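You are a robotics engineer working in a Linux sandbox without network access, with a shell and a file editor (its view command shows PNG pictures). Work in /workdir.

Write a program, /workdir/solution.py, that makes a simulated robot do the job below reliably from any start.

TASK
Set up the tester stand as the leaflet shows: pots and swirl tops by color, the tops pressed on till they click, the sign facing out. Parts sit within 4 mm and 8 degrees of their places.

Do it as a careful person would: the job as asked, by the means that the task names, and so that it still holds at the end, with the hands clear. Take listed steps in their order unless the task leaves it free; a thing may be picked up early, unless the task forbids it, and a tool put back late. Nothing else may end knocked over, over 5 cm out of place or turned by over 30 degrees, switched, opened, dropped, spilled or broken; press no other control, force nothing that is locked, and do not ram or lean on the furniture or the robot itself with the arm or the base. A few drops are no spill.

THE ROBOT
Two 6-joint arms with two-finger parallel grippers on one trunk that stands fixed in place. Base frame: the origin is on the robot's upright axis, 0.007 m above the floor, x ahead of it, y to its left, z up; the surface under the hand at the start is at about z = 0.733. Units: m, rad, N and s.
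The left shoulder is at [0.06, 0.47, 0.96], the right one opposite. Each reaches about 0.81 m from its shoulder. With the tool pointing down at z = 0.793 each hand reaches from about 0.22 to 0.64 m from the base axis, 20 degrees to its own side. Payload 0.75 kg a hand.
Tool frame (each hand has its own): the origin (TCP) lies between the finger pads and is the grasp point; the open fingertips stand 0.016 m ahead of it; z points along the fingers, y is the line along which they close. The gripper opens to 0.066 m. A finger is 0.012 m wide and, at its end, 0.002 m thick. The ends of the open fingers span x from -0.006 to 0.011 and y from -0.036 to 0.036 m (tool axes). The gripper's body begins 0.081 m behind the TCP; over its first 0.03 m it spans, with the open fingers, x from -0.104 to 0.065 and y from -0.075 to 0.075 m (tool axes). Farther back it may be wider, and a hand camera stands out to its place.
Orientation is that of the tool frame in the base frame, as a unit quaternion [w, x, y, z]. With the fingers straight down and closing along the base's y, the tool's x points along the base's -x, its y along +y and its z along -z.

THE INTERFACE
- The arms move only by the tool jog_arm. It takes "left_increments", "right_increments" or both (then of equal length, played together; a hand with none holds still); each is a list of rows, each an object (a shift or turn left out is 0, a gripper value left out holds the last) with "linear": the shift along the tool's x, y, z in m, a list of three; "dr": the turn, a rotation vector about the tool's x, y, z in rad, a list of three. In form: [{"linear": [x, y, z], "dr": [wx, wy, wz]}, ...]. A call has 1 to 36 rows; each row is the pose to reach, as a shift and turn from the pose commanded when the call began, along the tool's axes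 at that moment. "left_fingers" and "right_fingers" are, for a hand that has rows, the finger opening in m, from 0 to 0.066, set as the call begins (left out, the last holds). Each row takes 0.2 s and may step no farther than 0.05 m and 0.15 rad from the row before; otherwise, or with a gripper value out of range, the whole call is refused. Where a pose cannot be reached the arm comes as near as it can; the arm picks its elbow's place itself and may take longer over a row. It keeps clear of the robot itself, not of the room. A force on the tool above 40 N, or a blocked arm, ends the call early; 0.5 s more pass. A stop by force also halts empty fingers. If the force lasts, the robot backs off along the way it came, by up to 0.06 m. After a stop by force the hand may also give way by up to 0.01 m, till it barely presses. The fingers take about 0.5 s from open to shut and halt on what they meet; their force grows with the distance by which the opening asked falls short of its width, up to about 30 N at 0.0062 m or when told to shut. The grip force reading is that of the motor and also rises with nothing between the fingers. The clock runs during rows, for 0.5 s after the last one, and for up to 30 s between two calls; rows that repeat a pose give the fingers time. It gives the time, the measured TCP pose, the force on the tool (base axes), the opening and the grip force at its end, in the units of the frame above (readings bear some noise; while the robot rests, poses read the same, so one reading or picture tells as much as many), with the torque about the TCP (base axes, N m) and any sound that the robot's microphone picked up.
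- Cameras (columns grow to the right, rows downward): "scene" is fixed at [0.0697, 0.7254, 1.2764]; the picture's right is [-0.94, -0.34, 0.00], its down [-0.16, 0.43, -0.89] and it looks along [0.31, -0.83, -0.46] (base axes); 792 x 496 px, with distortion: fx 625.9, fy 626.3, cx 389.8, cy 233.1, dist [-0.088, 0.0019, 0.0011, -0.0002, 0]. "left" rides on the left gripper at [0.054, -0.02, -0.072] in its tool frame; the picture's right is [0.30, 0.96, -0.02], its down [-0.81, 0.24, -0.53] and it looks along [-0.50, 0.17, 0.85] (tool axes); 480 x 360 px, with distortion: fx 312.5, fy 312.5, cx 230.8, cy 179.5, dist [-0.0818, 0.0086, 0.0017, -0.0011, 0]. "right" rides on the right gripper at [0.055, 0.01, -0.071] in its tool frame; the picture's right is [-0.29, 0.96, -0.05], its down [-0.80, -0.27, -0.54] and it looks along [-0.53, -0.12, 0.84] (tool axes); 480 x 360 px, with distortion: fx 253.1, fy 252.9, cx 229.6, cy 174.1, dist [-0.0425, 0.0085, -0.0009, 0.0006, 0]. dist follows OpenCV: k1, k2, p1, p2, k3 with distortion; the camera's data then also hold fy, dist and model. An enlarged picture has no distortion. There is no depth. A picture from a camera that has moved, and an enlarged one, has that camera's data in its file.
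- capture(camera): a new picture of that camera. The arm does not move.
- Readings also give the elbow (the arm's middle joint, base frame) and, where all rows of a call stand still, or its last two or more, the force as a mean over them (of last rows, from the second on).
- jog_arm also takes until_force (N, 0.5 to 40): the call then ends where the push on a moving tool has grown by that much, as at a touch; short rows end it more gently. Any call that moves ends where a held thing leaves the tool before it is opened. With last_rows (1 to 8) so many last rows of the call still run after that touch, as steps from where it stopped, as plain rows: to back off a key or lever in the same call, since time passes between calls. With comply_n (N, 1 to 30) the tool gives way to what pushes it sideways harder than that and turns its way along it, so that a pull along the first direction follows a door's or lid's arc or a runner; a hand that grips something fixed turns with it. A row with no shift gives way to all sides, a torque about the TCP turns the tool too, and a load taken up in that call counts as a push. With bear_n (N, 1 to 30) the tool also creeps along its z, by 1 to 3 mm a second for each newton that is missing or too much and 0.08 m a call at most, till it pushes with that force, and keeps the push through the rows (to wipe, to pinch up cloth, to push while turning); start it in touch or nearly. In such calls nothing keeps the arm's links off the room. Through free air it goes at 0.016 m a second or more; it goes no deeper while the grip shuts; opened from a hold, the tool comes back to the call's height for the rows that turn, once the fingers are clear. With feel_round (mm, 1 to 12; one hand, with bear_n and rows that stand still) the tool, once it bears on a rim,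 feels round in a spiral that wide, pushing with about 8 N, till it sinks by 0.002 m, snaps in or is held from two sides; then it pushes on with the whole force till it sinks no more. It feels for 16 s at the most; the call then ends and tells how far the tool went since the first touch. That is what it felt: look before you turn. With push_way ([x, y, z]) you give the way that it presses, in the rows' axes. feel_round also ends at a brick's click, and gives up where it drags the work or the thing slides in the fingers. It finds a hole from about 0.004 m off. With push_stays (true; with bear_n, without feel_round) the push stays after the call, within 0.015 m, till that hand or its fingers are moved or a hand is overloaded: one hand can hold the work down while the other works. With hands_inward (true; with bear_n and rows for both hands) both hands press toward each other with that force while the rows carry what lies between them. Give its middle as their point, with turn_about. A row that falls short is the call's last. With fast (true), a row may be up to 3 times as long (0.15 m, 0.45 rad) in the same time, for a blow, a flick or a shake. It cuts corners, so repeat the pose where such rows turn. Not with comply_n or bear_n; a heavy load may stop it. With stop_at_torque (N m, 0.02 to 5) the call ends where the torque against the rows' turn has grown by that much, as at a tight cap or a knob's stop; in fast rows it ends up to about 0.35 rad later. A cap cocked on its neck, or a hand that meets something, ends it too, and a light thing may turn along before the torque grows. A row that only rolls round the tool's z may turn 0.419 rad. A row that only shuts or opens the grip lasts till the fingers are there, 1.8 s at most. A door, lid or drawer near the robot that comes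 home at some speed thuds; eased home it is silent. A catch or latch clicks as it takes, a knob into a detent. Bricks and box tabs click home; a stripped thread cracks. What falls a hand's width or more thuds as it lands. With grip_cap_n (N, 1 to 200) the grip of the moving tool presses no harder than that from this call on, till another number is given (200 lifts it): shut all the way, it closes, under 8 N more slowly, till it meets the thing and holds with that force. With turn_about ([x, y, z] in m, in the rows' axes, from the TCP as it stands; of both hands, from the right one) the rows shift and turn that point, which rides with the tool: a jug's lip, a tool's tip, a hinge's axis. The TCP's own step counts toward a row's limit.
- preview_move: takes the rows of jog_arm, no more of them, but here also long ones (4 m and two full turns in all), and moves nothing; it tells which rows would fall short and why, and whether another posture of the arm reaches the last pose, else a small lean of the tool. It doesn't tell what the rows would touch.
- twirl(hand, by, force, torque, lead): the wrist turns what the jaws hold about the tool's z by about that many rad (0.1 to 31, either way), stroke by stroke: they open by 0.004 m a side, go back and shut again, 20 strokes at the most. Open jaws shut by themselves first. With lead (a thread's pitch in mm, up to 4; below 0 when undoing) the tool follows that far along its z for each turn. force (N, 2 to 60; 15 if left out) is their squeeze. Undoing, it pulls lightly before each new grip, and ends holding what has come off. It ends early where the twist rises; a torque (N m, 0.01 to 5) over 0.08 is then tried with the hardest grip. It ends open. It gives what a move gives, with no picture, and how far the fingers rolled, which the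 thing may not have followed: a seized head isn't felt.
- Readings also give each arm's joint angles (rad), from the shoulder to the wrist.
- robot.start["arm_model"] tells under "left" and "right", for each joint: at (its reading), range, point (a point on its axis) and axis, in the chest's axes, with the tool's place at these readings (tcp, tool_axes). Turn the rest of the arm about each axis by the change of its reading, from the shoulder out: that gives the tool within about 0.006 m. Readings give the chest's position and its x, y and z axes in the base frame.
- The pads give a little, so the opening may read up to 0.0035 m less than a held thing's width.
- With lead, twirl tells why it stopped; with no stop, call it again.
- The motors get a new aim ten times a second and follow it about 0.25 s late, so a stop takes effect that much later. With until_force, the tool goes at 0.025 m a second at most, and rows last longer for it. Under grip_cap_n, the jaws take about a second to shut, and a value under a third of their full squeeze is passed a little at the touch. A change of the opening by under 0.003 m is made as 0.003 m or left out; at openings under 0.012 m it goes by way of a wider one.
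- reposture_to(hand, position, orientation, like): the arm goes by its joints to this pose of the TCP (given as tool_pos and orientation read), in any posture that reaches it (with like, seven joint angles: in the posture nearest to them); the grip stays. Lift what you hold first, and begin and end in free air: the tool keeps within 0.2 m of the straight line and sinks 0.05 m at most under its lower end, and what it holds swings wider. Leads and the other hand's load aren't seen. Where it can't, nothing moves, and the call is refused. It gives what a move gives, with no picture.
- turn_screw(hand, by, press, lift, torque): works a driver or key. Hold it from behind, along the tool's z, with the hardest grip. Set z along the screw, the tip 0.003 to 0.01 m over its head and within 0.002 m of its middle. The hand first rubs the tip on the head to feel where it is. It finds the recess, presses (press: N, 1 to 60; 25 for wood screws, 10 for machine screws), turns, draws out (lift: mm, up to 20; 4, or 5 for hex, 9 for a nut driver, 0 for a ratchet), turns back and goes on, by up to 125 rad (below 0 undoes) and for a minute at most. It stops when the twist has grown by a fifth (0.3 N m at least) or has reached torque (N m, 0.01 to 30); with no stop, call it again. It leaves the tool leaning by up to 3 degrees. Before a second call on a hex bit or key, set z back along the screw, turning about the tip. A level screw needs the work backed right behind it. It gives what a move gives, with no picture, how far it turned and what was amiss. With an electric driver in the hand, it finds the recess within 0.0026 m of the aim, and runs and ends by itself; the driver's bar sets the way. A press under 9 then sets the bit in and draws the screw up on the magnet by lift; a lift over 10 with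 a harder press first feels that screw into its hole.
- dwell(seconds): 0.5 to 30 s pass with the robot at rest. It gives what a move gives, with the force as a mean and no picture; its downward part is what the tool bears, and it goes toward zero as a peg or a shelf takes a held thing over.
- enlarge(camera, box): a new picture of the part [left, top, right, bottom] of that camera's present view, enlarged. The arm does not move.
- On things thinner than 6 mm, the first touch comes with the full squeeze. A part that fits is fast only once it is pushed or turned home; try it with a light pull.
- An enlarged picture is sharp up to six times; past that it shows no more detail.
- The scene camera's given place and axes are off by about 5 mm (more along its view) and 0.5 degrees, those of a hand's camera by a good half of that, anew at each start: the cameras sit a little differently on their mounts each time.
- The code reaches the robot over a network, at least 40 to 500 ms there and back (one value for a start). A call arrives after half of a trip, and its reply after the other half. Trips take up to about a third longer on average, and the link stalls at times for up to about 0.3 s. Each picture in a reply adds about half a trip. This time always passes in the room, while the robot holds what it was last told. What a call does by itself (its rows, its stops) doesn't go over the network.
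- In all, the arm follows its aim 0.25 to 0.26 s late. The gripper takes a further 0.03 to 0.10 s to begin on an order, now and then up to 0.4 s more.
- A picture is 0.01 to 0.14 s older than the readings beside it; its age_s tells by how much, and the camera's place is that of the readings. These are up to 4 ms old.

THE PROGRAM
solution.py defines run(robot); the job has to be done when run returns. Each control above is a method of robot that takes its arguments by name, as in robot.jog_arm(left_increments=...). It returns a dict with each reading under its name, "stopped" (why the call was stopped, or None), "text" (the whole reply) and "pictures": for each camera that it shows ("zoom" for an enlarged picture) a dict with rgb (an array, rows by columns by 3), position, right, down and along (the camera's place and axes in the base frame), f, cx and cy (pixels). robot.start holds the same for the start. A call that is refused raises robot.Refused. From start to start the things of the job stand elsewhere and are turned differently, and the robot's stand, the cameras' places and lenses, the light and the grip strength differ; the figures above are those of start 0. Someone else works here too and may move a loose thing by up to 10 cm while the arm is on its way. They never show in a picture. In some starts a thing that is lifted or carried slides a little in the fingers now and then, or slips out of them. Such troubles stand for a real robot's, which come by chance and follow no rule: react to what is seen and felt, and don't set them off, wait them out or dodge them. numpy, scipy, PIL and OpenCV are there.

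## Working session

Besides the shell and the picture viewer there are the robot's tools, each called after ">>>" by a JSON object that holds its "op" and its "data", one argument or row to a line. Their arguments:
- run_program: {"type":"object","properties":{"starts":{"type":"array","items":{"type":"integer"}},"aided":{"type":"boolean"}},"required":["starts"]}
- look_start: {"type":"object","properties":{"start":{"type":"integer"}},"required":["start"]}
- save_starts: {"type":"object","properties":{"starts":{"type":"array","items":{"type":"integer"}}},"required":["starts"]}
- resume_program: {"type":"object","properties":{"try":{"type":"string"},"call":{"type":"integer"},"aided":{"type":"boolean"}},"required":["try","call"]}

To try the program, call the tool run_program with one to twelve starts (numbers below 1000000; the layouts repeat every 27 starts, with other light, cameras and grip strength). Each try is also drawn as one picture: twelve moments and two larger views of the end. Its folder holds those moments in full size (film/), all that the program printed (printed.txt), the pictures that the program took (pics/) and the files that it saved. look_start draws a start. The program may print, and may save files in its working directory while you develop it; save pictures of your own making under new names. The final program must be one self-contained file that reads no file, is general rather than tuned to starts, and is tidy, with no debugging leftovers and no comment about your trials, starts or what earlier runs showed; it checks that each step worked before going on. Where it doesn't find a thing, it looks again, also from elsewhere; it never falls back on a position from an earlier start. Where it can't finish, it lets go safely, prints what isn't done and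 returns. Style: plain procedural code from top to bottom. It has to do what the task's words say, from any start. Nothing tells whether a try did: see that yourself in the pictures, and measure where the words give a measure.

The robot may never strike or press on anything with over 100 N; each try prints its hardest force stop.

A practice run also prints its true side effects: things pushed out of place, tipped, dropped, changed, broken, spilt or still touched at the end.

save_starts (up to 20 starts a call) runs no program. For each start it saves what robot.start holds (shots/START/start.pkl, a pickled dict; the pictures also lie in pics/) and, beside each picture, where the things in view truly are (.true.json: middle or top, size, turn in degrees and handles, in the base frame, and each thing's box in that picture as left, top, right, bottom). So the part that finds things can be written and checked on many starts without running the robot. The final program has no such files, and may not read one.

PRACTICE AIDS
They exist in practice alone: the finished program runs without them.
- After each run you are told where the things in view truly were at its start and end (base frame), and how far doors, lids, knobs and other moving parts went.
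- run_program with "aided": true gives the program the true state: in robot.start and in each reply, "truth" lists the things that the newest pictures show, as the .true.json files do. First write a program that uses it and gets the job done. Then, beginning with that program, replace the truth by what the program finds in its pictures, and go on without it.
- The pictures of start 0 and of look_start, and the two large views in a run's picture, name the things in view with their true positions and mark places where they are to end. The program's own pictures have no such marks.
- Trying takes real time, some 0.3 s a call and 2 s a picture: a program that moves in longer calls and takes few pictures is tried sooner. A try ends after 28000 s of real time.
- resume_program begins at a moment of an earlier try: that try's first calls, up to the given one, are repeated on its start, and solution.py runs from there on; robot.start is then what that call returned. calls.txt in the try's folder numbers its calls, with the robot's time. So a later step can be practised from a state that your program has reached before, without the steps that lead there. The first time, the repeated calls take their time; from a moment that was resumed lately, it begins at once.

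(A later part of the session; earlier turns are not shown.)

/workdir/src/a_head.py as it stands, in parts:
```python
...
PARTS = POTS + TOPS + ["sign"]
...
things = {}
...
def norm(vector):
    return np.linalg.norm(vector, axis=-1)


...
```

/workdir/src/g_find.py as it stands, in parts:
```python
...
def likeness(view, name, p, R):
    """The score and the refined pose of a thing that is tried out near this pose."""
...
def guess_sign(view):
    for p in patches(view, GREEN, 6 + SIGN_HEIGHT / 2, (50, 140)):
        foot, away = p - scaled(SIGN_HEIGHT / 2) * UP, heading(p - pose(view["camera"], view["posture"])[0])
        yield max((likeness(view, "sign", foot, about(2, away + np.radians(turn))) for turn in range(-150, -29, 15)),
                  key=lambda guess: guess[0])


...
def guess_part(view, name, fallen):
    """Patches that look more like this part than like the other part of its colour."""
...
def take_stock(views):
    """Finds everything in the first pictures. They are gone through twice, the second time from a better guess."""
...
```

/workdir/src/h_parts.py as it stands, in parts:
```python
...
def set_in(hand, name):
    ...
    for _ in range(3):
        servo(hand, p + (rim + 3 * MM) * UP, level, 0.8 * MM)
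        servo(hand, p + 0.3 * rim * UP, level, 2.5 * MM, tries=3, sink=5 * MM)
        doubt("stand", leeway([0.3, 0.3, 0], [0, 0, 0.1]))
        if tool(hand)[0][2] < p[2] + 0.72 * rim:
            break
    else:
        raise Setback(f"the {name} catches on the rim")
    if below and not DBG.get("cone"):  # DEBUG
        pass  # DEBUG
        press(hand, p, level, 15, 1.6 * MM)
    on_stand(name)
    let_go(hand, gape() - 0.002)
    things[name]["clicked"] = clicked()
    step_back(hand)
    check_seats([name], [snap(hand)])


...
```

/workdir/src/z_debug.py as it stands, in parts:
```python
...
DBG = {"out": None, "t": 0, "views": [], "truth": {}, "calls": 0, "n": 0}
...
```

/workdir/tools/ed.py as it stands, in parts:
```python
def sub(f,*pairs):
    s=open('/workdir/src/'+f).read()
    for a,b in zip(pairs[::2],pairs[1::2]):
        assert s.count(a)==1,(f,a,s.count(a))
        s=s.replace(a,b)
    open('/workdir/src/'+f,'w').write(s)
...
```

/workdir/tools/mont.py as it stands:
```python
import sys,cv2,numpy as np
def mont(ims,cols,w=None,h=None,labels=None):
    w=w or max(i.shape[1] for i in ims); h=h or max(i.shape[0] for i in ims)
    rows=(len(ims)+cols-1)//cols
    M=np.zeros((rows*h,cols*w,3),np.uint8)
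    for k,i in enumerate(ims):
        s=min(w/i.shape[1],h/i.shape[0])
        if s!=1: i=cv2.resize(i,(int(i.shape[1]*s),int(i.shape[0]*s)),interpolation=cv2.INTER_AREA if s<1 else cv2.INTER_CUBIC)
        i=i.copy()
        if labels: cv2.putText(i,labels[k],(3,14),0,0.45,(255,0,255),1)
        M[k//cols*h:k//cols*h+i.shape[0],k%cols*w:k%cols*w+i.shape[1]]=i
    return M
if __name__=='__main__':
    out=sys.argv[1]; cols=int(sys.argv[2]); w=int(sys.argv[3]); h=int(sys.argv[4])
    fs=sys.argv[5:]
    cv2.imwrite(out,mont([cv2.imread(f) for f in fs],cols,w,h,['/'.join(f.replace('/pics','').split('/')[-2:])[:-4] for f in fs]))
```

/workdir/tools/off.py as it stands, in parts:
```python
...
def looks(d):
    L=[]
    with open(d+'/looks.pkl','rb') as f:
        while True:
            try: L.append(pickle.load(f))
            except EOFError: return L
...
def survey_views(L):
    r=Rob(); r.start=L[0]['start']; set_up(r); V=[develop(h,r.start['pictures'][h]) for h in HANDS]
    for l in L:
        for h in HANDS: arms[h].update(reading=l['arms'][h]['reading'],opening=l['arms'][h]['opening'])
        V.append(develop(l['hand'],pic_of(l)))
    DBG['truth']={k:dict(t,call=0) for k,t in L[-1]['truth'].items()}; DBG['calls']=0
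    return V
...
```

```bash
cd /workdir && cat src/i_sign.py src/j_stand.py src/k_run.py src/z_debug.py
```

```text
# ---------------------------------------------------------------- the sign

SLIT = 0.032  # the opening that passes the sign
FLAT = 3.5 * MM  # the opening below which it lies flat to the pads
RAILS = 16  # how deep it stands in its holder, in mm
# A hold on the sign: the hand, the place along the top edge in mm, the lean in the sign's plane, the way round.
HOLDS = list(itertools.product(HANDS, (-42, 0, 42), np.radians([-65, -50, -35, -18, 0, 18, 35, 50, 65]), (0, np.pi)))
TILTS = np.radians(np.arange(0, 45, 2))  # out of the sign's plane; it lies to the pads once it is lifted


def sign_grasp(hold, foot, axes, tilt=0):
    """The tool's pose. Tilted fingers take less of the sign; else they would lever it hard against its rails."""
    _, along, lean, way = hold
    place = [along, 0, SIGN_HEIGHT - np.interp(tilt, [0.1, 0.2], [17, 13 - 1.5 * world["pulls"]])]
    return foot + axes @ scaled(place), axes @ about(0, tilt) @ about(1, np.pi + lean) @ about(2, way)


def hold_costs(foot, axes, tilt=0):
    """How troublesome each of the holds is with the sign at this pose."""
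    costs = []
    for hand in HANDS:
        p, R = map(np.array, zip(*(sign_grasp(hold, foot, axes, tilt) for hold in HOLDS if hold[0] == hand)))
        costs += list(trouble(hand, p, R, SLIT, obstacles("sign"), 0.02) + 0.3 * strain(hand, p + 0.025 * UP * (tilt == 0), R))
    askew = np.array([abs(along) / 42 + lean ** 2 for _, along, lean, _ in HOLDS])
    return costs + 10 * tilt * askew + (max(tilt - 0.05, 0) / 0.085) ** 2


def meetings():
    """For each two holds: how troublesome it is to pass the sign from one to the other, and the best pose for it."""
    poses = [(np.r_[x, y, value("table") + 0.125], about(2, turn))
             for x, y, turn in grid([0.31, 0.38], [-0.06, 0, 0.06], [-np.pi / 2, np.pi / 2])]
    costs, leftward = np.transpose([hold_costs(*each) for each in poses]), np.array([axes[1, 0] for _, axes in poses])
    p, R = map(np.array, zip(*(sign_grasp(hold, 2 * UP, EYE) for hold in HOLDS)))
    pairs = np.full((len(HOLDS), len(HOLDS), len(poses)), NEVER)
    for first, (hand, along, _, _) in enumerate(HOLDS):
        apart = SIDE[hand] * np.array([(along - other[1]) * (other[0] != hand) for other in HOLDS])
        for second, gap in zip(np.flatnonzero(apart), clearance(p[apart != 0], R[apart != 0], 0, gripper(p[first], R[first]))):
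            if gap > 0.015:
                pairs[first, second] = costs[first] + costs[second] + 0.1 / gap + NEVER * (apart[second] * leftward < 0)
    return pairs.min(axis=2) + HANDLING, [[poses[index] for index in row] for row in pairs.argmin(axis=2)]


def plan_sign():
    """The tilt to take the sign with, and each hold that it is to be in, with the pose to bring it to."""
    holder = things["sign"]["on"]
    takes = np.array([[0 if hold == arms[holder]["hold"] else NEVER for hold in HOLDS]] if holder in HANDS else
                     [hold_costs(*pose("sign"), tilt) for tilt in TILTS])
    to_go = hold_costs(*seat("sign")) + [abs(along) / 100 + lean ** 2 for _, along, lean, _ in HOLDS]
    chains = [[(hold, None)] for hold in HOLDS]
    if (takes + to_go).min() > takes.min() + to_go.min() + HANDLING:
        passes, poses = meetings()
        for _ in range(3):
            nexts, costs = (passes + to_go).argmin(axis=1), (passes + to_go).min(axis=1)
            chains = [[(HOLDS[now], poses[now][then])] + chains[then] if costs[now] < to_go[now] else chains[now]
                      for now, then in enumerate(nexts)]
            to_go = np.minimum(to_go, costs)
    tilt, first = np.unravel_index(np.argmin(takes + to_go), takes.shape)
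    log("plan sign", round(np.degrees(TILTS[tilt])), [(h[0], h[1], round(np.degrees(h[2])), round(h[3])) for h, _ in chains[first]], f"take {takes[tilt, first]:.1f} rest {to_go[first]:.1f}")  # DEBUG
    if takes[tilt, first] + to_go[first] >= NEVER:
        raise Setback("there is no way to bring the sign to its slot")
    return TILTS[tilt], chains[first]


def draw_out(hand, p, foot, axes):
    """Pulls the sign up out of its holder, harder while it sticks. Tilted fingers hold it askew, and it would jump
    in them as it comes free; so on the way it is tipped toward them as far as the rails allow."""
    arm, rails = arms[hand], foot + scaled(RAILS) * UP
    first, R = tool(hand)
    force, last, askew = 3, -0.003, max(np.arcsin(R[:, 2] @ axes[:, 1]) - 0.05, 0)
    for _ in range(16):
        here, now = tool(hand)
        risen = norm(np.cross(here - rails, axes[:, 0])) - norm(np.cross(first - rails, axes[:, 0]))
        log("pull", np.round([force, risen * 1000], 1), np.round((here - p) @ axes * 1000, 1), arm["force"], arm["opening"], np.round(np.degrees(np.arcsin(now[:, 2] @ axes[:, 1]))))  # DEBUG
        if risen > scaled(RAILS + 6) and arm["opening"] < FLAT:
            return True
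        force, last = max(force + 360 * (last + 0.003 - risen), 0), risen
        if force > 12:
            break
        tip = min(0.8 * MM / max(scaled(RAILS) - risen, 2 * MM), askew / 1.4) * axes[:, 0]
        goal = rails + rot(tip) @ (p - rails + (first[2] - p[2] + risen + 0.003) * UP + (arm["opening"] / 2 - MM) * axes[:, 1])
        step = joint_step(hand, joints(hand), goal - here, rotvec(rot(-0.4 * tip) @ R @ now.T), 0.015)
        bear(hand, joints(hand) + step, force * UP + 3 * axes[:, 1] * (arm["opening"] > FLAT))
    return False


def lay_in(hand, foot, axes):
    put("sign", hand, foot, axes, leeway([8, 1, 8], [1, 8, 1]), leeway([5, 0.8, 5], [0.5, 4, 0.5]))


def face_sign(hand, foot, axes, turn=0):
    return aim(hand, foot + 0.04 * UP, 0.28, turn + facing(hand, foot, axes), 10)


def take_sign(hold, tilt):
    """Takes the sign from where it stands, or from the other hand."""
    hand, giver = hold[0], things["sign"]["on"]
    if giver not in HANDS:
        park(OTHER[hand])
    p, R = sign_grasp(hold, *pose("sign"), tilt)
    travel(hand, p + 0.045 * UP, R, SLIT)
    servo(hand, p + 0.026 * UP, R, 4 * MM, 7 * MM, tries=4)
    servo(hand, p, R, 2 * MM, 1.8 * MM)
    if norm(tool(hand)[0] - p) > 0.006:
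        raise Setback("the fingers did not get round the sign")
    grip(hand, 0)
    if not has_hold(hand, "sign"):
        raise Setback("the fingers missed the sign")
    ridden_up = tool(hand)[0][2] > p[2] + 0.004 and arms[hand]["opening"] > FLAT
    (offset, turn), standing = sign_grasp(hold, 0, EYE), pose("sign")
    axes = tool(hand)[1] @ turn.T
    lay_in(hand, tool(hand)[0] - axes @ offset, axes)
    arms[hand].update(holds="sign", hold=hold)
    if giver in HANDS:
        let_go(giver, SLIT)
        step_back(giver)
    elif not ridden_up and draw_out(hand, p, *standing):
        move(hand, p + 0.055 * UP - 0.12 * tilt * standing[1][:, 1], tool(hand)[1])
    else:
        world["pulls"] = (world["pulls"] + 1) % 4
        move(hand, p, R, 0.004)
        on_table("sign", *standing)
        let_go(hand, SLIT)
        raise Setback("the sign sticks")


def measure_hold(hand, view):
    """Finds how the sign lies in the fingers, also if it has swung round in them."""
    (p, R), (foot, axes) = tool(hand), pose("sign")
    for swing in rot(np.outer(np.radians([15, -15, 30, -30, 45, -45, 60, -60, 0]), R[:, 1])):
        if "sign" in study(view, ["sign"]):
            return True
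        lay_in(hand, p + swing @ (foot - p), swing @ axes)
    return False


def gauge_sign(hand):
    """Shows the print to the other hand's camera, and notes which of the holds the hand has."""
    other, p = OTHER[hand], np.r_[0.36, 0.1 * SIDE[hand], value("table") + 0.25]
    R = about(2, heading(p - arms[other]["shoulder"]) + 0.35 * SIDE[other] - np.pi / 2) @ about(0, -0.5)
    park(other)
    travel(hand, p, R @ leaning(arms[hand]["hold"][3], 0))
    middle = solid("sign").mean(axis=0)
    seen = [measure_hold(hand, aim(other, middle, 0.24, turn * SIDE[other], 10)) for turn in (-5, 40)]
    log("pinch on sign", seen, -in_hand(hand)[0] @ in_hand(hand)[1] / scaled(1), np.degrees(lean_in(hand)), err("sign"))  # DEBUG
    if not any(seen):
        raise Setback("the sign is not seen in the fingers")
    park(other)
    p, R = tool(hand)
    grasps = {hold: sign_grasp(hold, *pose("sign")) for hold in HOLDS if hold[0] == hand}
    arms[hand]["hold"] = min(grasps, key=lambda hold: norm(grasps[hold][0] - p) + norm(rotvec(grasps[hold][1].T @ R)))


def holding_sign(hand, foot, axes):
    """The tool pose that holds the sign at this pose."""
    offset, held = in_hand(hand)
    return foot - axes @ held.T @ offset, axes @ held.T


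def slot_in(hand):
    depth = scaled(SLOT_TOP - DECK)
    p, R = holding_sign(hand, *seat("sign"))
    travel(hand, p + (depth + 0.018) * UP, R)
    look(face_sign(OTHER[hand], *seat("sign")), "stand")
    look(snap(hand))
    (p, R), (offset, held) = holding_sign(hand, *seat("sign")), in_hand(hand)
    if norm((p - tool(hand)[0])[:2]) > 0.015 or norm(rotvec(R.T @ tool(hand)[1])) > 0.12:
        raise Setback("the sign or the stand has shifted")
    corners = offset + np.outer([-0.5, 0.5], scaled(SIGN_WIDTH) * held[:, 0])
    servo(hand, p + (depth + 0.004) * UP, R, marks=corners)
    servo(hand, p, R, 2 * MM, tries=7, sink=6 * MM, marks=corners)
    if tool(hand)[0][2] > p[2] + depth / 2:
        raise Setback("the sign did not go into its slot")
    on_stand("sign")
    let_go(hand, SLIT)
    step_back(hand)


def advance_sign():
    """Moves the sign once: out of its holder, into the other hand or into its slot."""
    holder = things["sign"]["on"]
    if holder in HANDS:
        gauge_sign(holder)
    else:
        hand = nearer_hand(pose("sign")[0])
        park(OTHER[hand])
        for turn in (-20, 20):
            look(face_sign(hand, *pose("sign"), turn), "sign")
    tilt, [(hold, meeting), *later] = plan_sign()
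    if holder not in HANDS:
        take_sign(hold, tilt)
    elif meeting:
        travel(holder, *holding_sign(holder, *meeting))
        take_sign(later[0][0], 0)
    else:
        slot_in(holder)


# ---------------------------------------------------------------- the stand

ASTRIDE = 0.028  # the opening that passes the slot's walls


def remoteness(name, stand=None):
    return min(norm((seat(name, stand)[0] - arm["shoulder"])[:2]) for arm in arms.values())


def plan_drag():
    """The hand, the place on the slot's walls, the tool's axes and the pull that bring the rings nearest,
    while the stand keeps clear of other things and close to where it was."""
    (foot, axes), (home, home_axes) = pose("stand"), world["home"]
    others, options = obstacles("stand", *filter(is_seated, PARTS)), []
    R = axes @ leaning(*grid([0, np.pi], np.radians([-50, -35, -18, 0, 18, 35, 50])).T)
    for hand, along in itertools.product(HANDS, (-50, -25, 0, 25, 50)):
        place = scaled([along, SLOT_Y, SLOT_TOP - 8])
        costs, lever = trouble(hand, foot + axes @ place, R, ASTRIDE, obstacles(), 0.005), axes @ place * [1, 1, 0]
        for way, length in grid(np.arange(16) * np.pi / 8, [0.015, 0.025, 0.035, 0.043]):
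            pull = length * about(2, way)[:, 0]
            turn = rot(np.cross(lever, pull) / (lever @ lever + scaled(100) ** 2))  # it trails behind the fingers
            there = foot + lever + pull - turn @ lever, turn @ axes
            room = (np.abs((others - there[0]) @ there[1])[:, :2] - scaled([150, 55])).max(axis=1).min(initial=1)
            near = norm([there[0], foot + pull] - home).max() < 0.045 and there[1][:, 0] @ home_axes[:, 0] > np.cos(np.radians(20))
            if near and room > 0.015 and costs.min() < 10 and not arms[hand]["holds"]:
                worst = max(FAR - 0.02, *(remoteness(name, there) for name in POTS))
                options.append((worst + 0.1 * length + 0.002 * costs.min(), hand, place, R[costs.argmin()], pull))
    if not options:
        raise Setback("the stand is out of reach and can't be drawn nearer")
    log("plan drag", min(options, key=lambda option: option[0]))  # DEBUG
    return min(options, key=lambda option: option[0])[1:]


def drag_stand():
    if norm(pose("stand")[0] - world["home"][0]) > 0.05:
        world["home"] = pose("stand")
    hand, place, R, pull = plan_drag()
    planned = pose("stand")[0] + pose("stand")[1] @ place
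    park(OTHER[hand])
    travel(hand, planned + 0.04 * UP, R, ASTRIDE)
    look(snap(hand), "stand")
    p = pose("stand")[0] + pose("stand")[1] @ place
    if norm(p - planned) > 0.008:
        raise Setback("the stand has been moved")
    servo(hand, p + 0.018 * UP, R, 2 * MM, 5 * MM, tries=5)
    servo(hand, p, R, 2 * MM)
    grip(hand, 0)
    if arms[hand]["opening"] < 0.006:
        raise Setback("the fingers missed the stand")
    for share in np.linspace(0, 1, int(norm(pull) / 0.008) + 2)[1:]:
        servo(hand, p + share * pull, R, 3 * MM, 3 * MM, tries=3)
    lose("stand")
    let_go(hand, ASTRIDE)
    step_back(hand)


# ---------------------------------------------------------------- the job

def recover():
    """Notes what the hands have lost and brings them into free air."""
    for hand, arm in arms.items():
        if arm["holds"] and not has_hold(hand, arm["holds"]):
            lose(arm["holds"])
            arm["holds"] = None
        if tool(hand)[0][2] < value("table") + (0.17 if arm["holds"] else 0.235):
            bear(hand, joints(hand), 0 * UP)
            if not arm["holds"] and arm["opening"] < gape() - 0.003:
                grip(hand, min(gape(), arm["opening"] + 0.02))
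            rise(hand, 0.04)
        if not arm["in_step"]:
            fall_in_step(hand)


def is_done(name):
    return is_seated(name) and (name not in TOPS or things[name]["clicked"])


def next_part(setbacks):
    """The part to work on, in the leaflet's order: pots, tops, sign. Far rings come first, so that the hand need
    not reach over full ones, but parts that give trouble wait."""
    for step in (POTS, TOPS, ["sign"]):
        left = [name for name in step if not is_done(name)]
        if left:
            held = [arm["holds"] for arm in arms.values()]
            return min(left, key=lambda name: (setbacks.count(name) // 4, name not in held,
                                               remoteness(name) > FAR, -remoteness(name)))
    return None


def work_on(name, failures):
    """Does the next thing that brings the part toward its seat."""
    for hand, arm in arms.items():
        if arm["holds"] in POTS + TOPS and (arm["holds"] != name or failures % 4 == 3):
            put_down(hand)
    if name in world["lost"]:
        search(name)
    elif name == "sign":
        advance_sign()
    elif is_seated(name):
        press_home(name)
    elif remoteness(name) > FAR + 0.005 * (failures + world["drags"]):
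        world["drags"] += 1
        drag_stand()
    else:
        advance_part(name)


def do_the_job(troubles):
    setbacks, shaken, name = [], True, None
    for _ in range(100):
        try:
            if shaken:
                recover()
            shaken = False
            if "stand" not in things:
                take_stock(world.pop("first views", []) + sweep(0.02 * (len(setbacks) % 3)))
            if "stand" in world["lost"]:
                search("stand")
            name = next_part(setbacks)
            if name is None:
                check_seats(TOPS + ["sign"])
                return True
            work_on(name, setbacks.count(name))
        except troubles as setback:
            print("Setback:", setback)
            log("SETBACK", name, setback)  # DEBUG
            setbacks.append(name)
            shaken = True
            if setbacks.count(name) >= 10:
                break
    return False


def clear_hands(troubles):
    """Sets down what is still held and takes both hands away from the work."""
    for attempt in range(4):
        try:
            if attempt:
                recover()
            for hand in HANDS:
                if arms[hand]["holds"]:
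                    put_down(hand)
                park(hand)
            return
        except troubles as setback:
            print("Setback:", setback)


def run(robot):
    set_up(robot)
    world["first views"] = [develop(hand, robot.start["pictures"][hand]) for hand in HANDS]
    troubles = Setback, robot.Refused
    done = do_the_job(troubles)
    clear_hands(troubles)
    missing = [name for name in PARTS if not is_done(name)] or ["the last check"]
    print("The tester stand is set up." if done else "Not done: " + ", ".join(missing))


# DEBUG-BEGIN
import copy, pickle, time
DBG = {"out": None, "t": 0, "views": [], "truth": {}, "calls": 0, "n": 0}
np.set_printoptions(linewidth=200, suppress=True, precision=3)


def log(*a):
    if DBG["out"] is None:
        DBG["out"] = open("out.txt", "w")
    print(f"[{DBG['t']:.0f} #{DBG['calls']}]", *a, file=DBG["out"], flush=True)


def log_play(hand, reply):
    DBG["t"] = reply["t"]
    DBG["calls"] += 1
    extra = {k: v for k, v in reply.items() if not k.startswith(("left_", "right_", "left joints", "right joints", "stops so", "stopped in", "chest", "text", "pictures", "truth")) and v is not None and k != "t"}
    if extra:
        log("EVENT", hand, extra)
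    with open("moves.txt", "a") as f:
        print(DBG["calls"], reply["t"], hand, np.round(tool(hand)[0] * 1000, 1), np.round((arms[hand]["command"] - arms[hand]["reading"]) * 1000), arms[hand]["force"], arms[hand]["opening"], reply[hand + "_grip_force"], np.round(joints(hand), 2), file=f)


def note(view, name, **what):
    view.setdefault("notes", {}).setdefault(name, {}).update(what)


def snap(hand):
    reply = world["robot"].capture(camera=hand)
    DBG["calls"] += 1
    for t in reply.get("truth") or []:
        DBG["truth"][t["name"].replace("tester ", "").replace("swirl ", "")] = dict(t, call=DBG["calls"])
    picture = dict(reply["pictures"][hand])
    picture["rgb"] = cv2.imencode(".png", picture["rgb"])[1]
    with open("looks.pkl", "ab") as f:
        pickle.dump({"call": DBG["calls"], "hand": hand, "picture": picture, "truth": DBG["truth"], "arms": arms, "things": things,
                     "world": {k: v for k, v in world.items() if k != "robot"}, "start": None if DBG["n"] else world["robot"].start}, f)
    DBG["n"] += 1
    return develop(hand, reply["pictures"][hand])


def err(name):
    t = DBG["truth"].get(name)
    if t is None or name not in things:
        return "-"
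    p, R = pose(name)
    c = p + R[:, 2] * scaled({"pot": 12.5, "top": 18, "sign": 52.5, "stand": 22}[kind(name)])
    yaw = f" yaw{(np.degrees(heading(R[:, 0])) - t['yaw'] + 180) % 360 - 180:.1f}" if name in ("sign", "stand") else ""
    return f"{name} err{np.round((c - t['centre']) * 1000, 1).tolist()} tilt {np.degrees(np.arccos(min(1, R[2, 2]))):.1f}/{t['tilt']}{yaw}" + ("" if t["call"] == DBG["calls"] else " (old)")
# DEBUG-END
```

```bash
cd /workdir && cat tools/build.sh tools/ed.py tools/rep.sh tools/res.sh tools/res.py tools/off.py tools/lk2.py tools/pr.py && ls; ls runs | tail -30
```

```text
#!/bin/bash
# build.sh [final | experiment.py]
cd /workdir
if [ "$1" = final ]; then
  cat src/[a-y]_*.py | grep -v '# DEBUG' | sed -e :a -e '/^\n*$/{$d;N;ba' -e '}' > solution.py
else
  cat src/[a-z]_*.py $1 > solution.py
fi
python3 -m py_compile solution.py && wc -l solution.py
def sub(f,*pairs):
    s=open('/workdir/src/'+f).read()
    for a,b in zip(pairs[::2],pairs[1::2]):
        assert s.count(a)==1,(f,a,s.count(a))
        s=s.replace(a,b)
    open('/workdir/src/'+f,'w').write(s)
def cut(f,a,b,new):
    s=open('/workdir/src/'+f).read(); i=s.index(a); j=s.index(b,i) if b else len(s)
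    open('/workdir/src/'+f,'w').write(s[:i]+new+s[j:])
#!/bin/bash
# rep.sh RUN : notable lines of each start
for d in /workdir/runs/$1_start*; do echo "== ${d##*/}"; grep -h -E "SETB|FAIL|pinch|plan sign|plan drag|found|check.*False|look.*False|stock" $d/out.txt | cut -c1-${2:-170} | head -${3:-30}; done
#!/bin/bash
# res.sh 022_start1 279 [extra.py]: debug build that restores the program's state at that capture call
cd /workdir
python3 - "$1" "$2" <<'P'
import sys,pickle,base64,zlib
with open(f'/workdir/runs/{sys.argv[1]}/looks.pkl','rb') as f:
    while True:
        l=pickle.load(f)
        if l['call']==int(sys.argv[2]): break
b=base64.b64encode(zlib.compress(pickle.dumps({k:l[k] for k in('arms','things','world','truth','call')}))).decode()
open('/workdir/tmp/res.py','w').write(f'''
import base64,zlib
def set_up(robot):
    l=pickle.loads(zlib.decompress(base64.b64decode("{b}")))
    arms.update(l['arms']); things.update(l['things']); world.update(l['world'],robot=robot); DBG.update(truth=l['truth'],calls=l['call'])
    robot.start['pictures']={{h:robot.capture(camera=h)['pictures'][h] for h in HANDS}}; DBG['calls']+=2
''')
P
cat tmp/res.py $3 > tmp/res2.py; tools/build.sh tmp/res2.py
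import sys,glob,pickle,copy,time; sys.path.insert(0,'/workdir/tools')
from mont import mont
exec(compile(''.join(open(f).read() for f in sorted(glob.glob('/workdir/src/[a-z]_*.py'))),'/workdir/solution.py','exec'))
VERB=[0]
def log(*a):
    if VERB[0]: print(*a)
def looks(d):
    L=[]
    with open(d+'/looks.pkl','rb') as f:
        while True:
            try: L.append(pickle.load(f))
            except EOFError: return L
class Rob: pass
def pic_of(l): return dict(l['picture'],rgb=cv2.imdecode(l['picture']['rgb'],1))
def restore(l):
    for a,k in((arms,'arms'),(things,'things'),(world,'world')): a.clear(); a.update(copy.deepcopy(l[k]))
    DBG['truth']=l['truth']; DBG['calls']=l['call']
    return develop(l['hand'],pic_of(l))
def survey_views(L):
    r=Rob(); r.start=L[0]['start']; set_up(r); V=[develop(h,r.start['pictures'][h]) for h in HANDS]
    for l in L:
        for h in HANDS: arms[h].update(reading=l['arms'][h]['reading'],opening=l['arms'][h]['opening'])
        V.append(develop(l['hand'],pic_of(l)))
    DBG['truth']={k:dict(t,call=0) for k,t in L[-1]['truth'].items()}; DBG['calls']=0
    return V
def overlay(v,z=2,poly=False):
    im=cv2.resize(np.clip(v['rgb'][...,::-1]*220,0,255).astype(np.uint8),None,fx=z,fy=z,interpolation=cv2.INTER_CUBIC)
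    P=lambda a:tuple(np.round((a+.5)*z-.5).astype(int).tolist())
    if poly:
        for e in draw(v)[0][1:]:
            for pl in e['polygons']: cv2.polylines(im,[np.int32(np.round((pl+.5)*z-.5))],True,(255,255,0),1)
    for n,d in v.get('notes',{}).items():
        if 'pixels' in d:
            for p,nn,m,f,s in zip(d['pixels'],d['normals'],d['miss'],d['found'],d['sigma']):
                cv2.circle(im,P(p),1,(255,0,255) if f and abs(m)<1.3*s else (0,0,0),-1)
                if f: cv2.line(im,P(p),P(p+m*nn),(255,0,255))
            cv2.putText(im,f"{d['score']:.2f} {d.get('chi',-1):.0f}",P(d['pixels'].max(0)),0,.4,(0,0,160))
    return im
# lk2.py cols zoom run:call,call names(comma, or tops/pots) [-p]: re-run study offline with given wanted names
exec(open('/workdir/tools/off.py').read())
ims=[];lab=[]
A=[a for a in sys.argv[3:] if a!='-p']
for a,w in zip(A[::2],A[1::2]):
    d,cs=a.split(':'); L={l['call']:l for l in looks('runs/'+d.replace('_','_start'))}
    W=sum(([n.replace('_',' ')] if n not in('tops','pots') else TOPS if n=='tops' else POTS for n in w.split(',')),[])
    for c in cs.split(','):
        l=L[int(c)]; v=restore(l)
        N={n:len(outline(v,n,np.ones(6,bool))[0]) for n in W if n in things}
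        seen=study(v,W); print(d,c,*[f"{err(n)} {n in seen} {v['notes'][n]['score']:.2f} n{N[n]}/{len(v['notes'][n].get('miss',[]))} chi{v['notes'][n].get('chi',-1):.0f};" for n in N],sep='\n   ')
        ims.append(overlay(v,float(sys.argv[2]),'-p' in sys.argv)); lab.append(d+' '+c)
cv2.imwrite('tmp/m.png',mont(ims,int(sys.argv[1]),labels=lab))
import sys,glob,re
for d in sorted(sum((glob.glob(f'/workdir/runs/{r}_start*') for r in sys.argv[1:]),[])):
    print('==',d[-11:]); row=[]; name=''; first=''
    for l in open(d+'/out.txt'):
        m=re.search(r"plan (\w+) top \('(\w)\w+', np.float64\(([-\d.e]+)",l)
        if m: name=f"{m[1]:6s} {m[2]} {float(m[3])*57.3:3.0f}"
        m=re.search(r'press (\d+) \[(.*?)\] \[(.*?)\] (.*)',l)
        if m:
            p=list(map(float,m[2].split())); f=list(map(float,m[3].split())); w=float(m[4].split()[0])*1000; name=name.split('/')[0]+'/'+m[4].split()[-1]
            row.append(f"{f[2]:.0f}N:{p[2]:.1f}({p[0]:.0f},{p[1]:.0f})"+(f"w{w:.0f}" if w<29 else ''))
        elif 'snap' in l: row.append('SNAP')
        elif row and ('check' in l or 'SETB' in l or 'look' in l): print(name,*row); row=[]
__pycache__
pics
runs
shots
solution.py
src
start0
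tmp
tools
017_start7
018_start0
018_start12
018_start2
018_start3
018_start7
019_start1
019_start2
019_start3
019_start5
019_start6
019_start8
020_start8
021_start8
022_start1
022_start2
022_start5
022_start8
023_start1
024_start1
025_start27
025_start30
025_start31
025_start33
025_start34
025_start36
025_start37
025_start38
025_start39
025_start40
```

```bash
cd /workdir && cat > tmp/e1.py <<'E'
exec(open('/workdir/tools/ed.py').read())
sub('h_parts.py','''    if below and not DBG.get("cone"):  # DEBUG
        pass  # DEBUG
''','''    if below:
''')
E
python3 tmp/e1.py
cat > tmp/cone.py <<'E'
_press=press
def press(hand,p,R,most,give):
    if most>20: _press(hand,p,R,most,give)
E
cat > tmp/t1.py <<'E'
exec(open('/workdir/tools/off.py').read())
for d in sys.argv[1:]:
    L=looks('runs/'+d.replace('_','_start'))[:12]
    V=survey_views(L); take_stock(V)
    print('==',d)
    for name in PARTS:
        t=DBG['truth'][name]['centre']
        keep=things.pop(name)
        t0=time.time()
        G=[(*g,v) for v in V for g in (guess_sign(v) if name=='sign' else guess_part(v,name,True))]
        t1=time.time()
        G=[g for g in G if g[0]>0.7]
        out=[]
        for s,p,R,v in G:
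            S=np.array([likeness(w,name,p,R)[0] for w in V]); S=S[S!=0]
            out.append((norm((p-t)[:2])<0.03,s,np.mean(S),np.median(S),len(S),p,R[2,2]))
        T=[o for o in out if o[0]]; F=[o for o in out if not o[0]]
        b=max(T,key=lambda o:o[2])
        print(f"{name:11s} true n{len(T)} best s{b[1]:.2f} mean{b[2]:.2f} med{b[3]:.2f} n{b[4]} up{b[6]:.0f}| false",*[f"s{o[1]:.2f} m{o[2]:.2f} md{o[3]:.2f} n{o[4]} {np.round(o[5][:2],2)} up{o[6]:.0f};" for o in sorted(F,key=lambda o:-o[2])[:2]],f"{t1-t0:.0f}s {time.time()-t1:.0f}s")
        things[name]=keep
E
(timeout 560 python3 tmp/t1.py 025_34 > tmp/o1.txt &  timeout 560 python3 tmp/t1.py 025_39 > tmp/o2.txt; wait); cat tmp/o1.txt tmp/o2.txt
```

```text
== 025_34
red pot     true n11 best s0.95 mean0.95 med0.95 n11 up1| false 4s 1s
orange pot  true n6 best s0.93 mean0.95 med0.95 n5 up1| false s0.77 m0.64 md0.64 n2 [ 0.55 -0.56] up1; s0.75 m0.55 md0.59 n5 [0.74 0.13] up1; 5s 1s
yellow pot  true n6 best s0.94 mean0.94 med0.94 n6 up1| false s0.77 m0.61 md0.66 n6 [0.74 0.11] up1; s0.77 m0.56 md0.56 n2 [ 0.65 -0.67] up0; 6s 1s
green pot   true n3 best s0.92 mean0.88 med0.88 n5 up1| false s0.70 m0.27 md0.32 n5 [0.79 0.1 ] up0; s0.70 m0.25 md0.17 n5 [0.79 0.13] up0; 4s 1s
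blue pot    true n3 best s0.92 mean0.92 med0.94 n3 up1| false s0.71 m0.53 md0.58 n3 [ 0.82 -0.55] up0; 1s 0s
red top     true n8 best s0.88 mean0.89 med0.89 n8 up1| false 2s 1s
orange top  true n7 best s0.92 mean0.94 med0.94 n7 up1| false s0.74 m0.31 md0.16 n7 [ 0.83 -0.01] up-1; s0.75 m0.29 md0.20 n7 [ 0.85 -0.02] up-1; 5s 1s
yellow top  true n8 best s0.92 mean0.93 med0.93 n8 up1| false s0.78 m0.55 md0.54 n6 [0.72 0.1 ] up-1; s0.70 m0.46 md0.49 n8 [ 0.8  -0.05] up-1; 7s 1s
green top   true n6 best s0.89 mean0.92 med0.92 n9 up1| false s0.88 m0.10 md-0.00 n8 [0.85 0.19] up-1; 5s 1s
blue top    true n8 best s0.90 mean0.91 med0.91 n8 up1| false 3s 1s
sign        true n4 best s0.83 mean0.83 med0.84 n5 up1| false 1s 0s
== 025_39
red pot     true n8 best s0.92 mean0.93 med0.93 n8 up1| false s0.90 m0.57 md0.57 n2 [ 0.78 -0.64] up0; 3s 1s
orange pot  true n7 best s0.94 mean0.93 med0.94 n7 up1| false s0.72 m0.59 md0.56 n6 [ 0.66 -0.43] up-1; s0.75 m0.48 md0.38 n5 [0.81 0.03] up1; 9s 1s
yellow pot  true n5 best s0.92 mean0.93 med0.93 n5 up1| false s0.77 m0.53 md0.58 n5 [0.76 0.2 ] up0; 7s 1s
green pot   true n8 best s0.89 mean0.90 med0.90 n8 up1| false s0.81 m0.39 md0.21 n5 [0.83 0.21] up0; s0.71 m0.21 md0.01 n5 [0.77 0.35] up0; 6s 2s
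blue pot    true n3 best s0.90 mean0.89 med0.89 n2 up1| false s0.92 m0.57 md0.59 n4 [ 0.84 -0.53] up0; 1s 0s
red top     true n8 best s0.88 mean0.91 med0.91 n8 up1| false 3s 1s
orange top  true n5 best s0.94 mean0.92 med0.93 n5 up1| false s0.75 m0.55 md0.61 n5 [0.78 0.18] up-1; s0.74 m0.45 md0.58 n6 [0.69 0.3 ] up-1; 9s 1s
yellow top  true n2 best s0.92 mean0.92 med0.92 n2 up1| false s0.84 m0.68 md0.66 n6 [ 0.78 -0.41] up-1; s0.79 m0.67 md0.68 n4 [0.78 0.15] up-1; 7s 1s
green top   true n2 best s0.89 mean0.91 med0.91 n3 up1| false s0.87 m0.19 md-0.00 n6 [0.84 0.28] up-1; 5s 0s
blue top    true n7 best s0.86 mean0.90 med0.90 n8 up1| false 2s 1s
sign        true n4 best s0.76 mean0.79 med0.79 n6 up1| false 1s 0s
```

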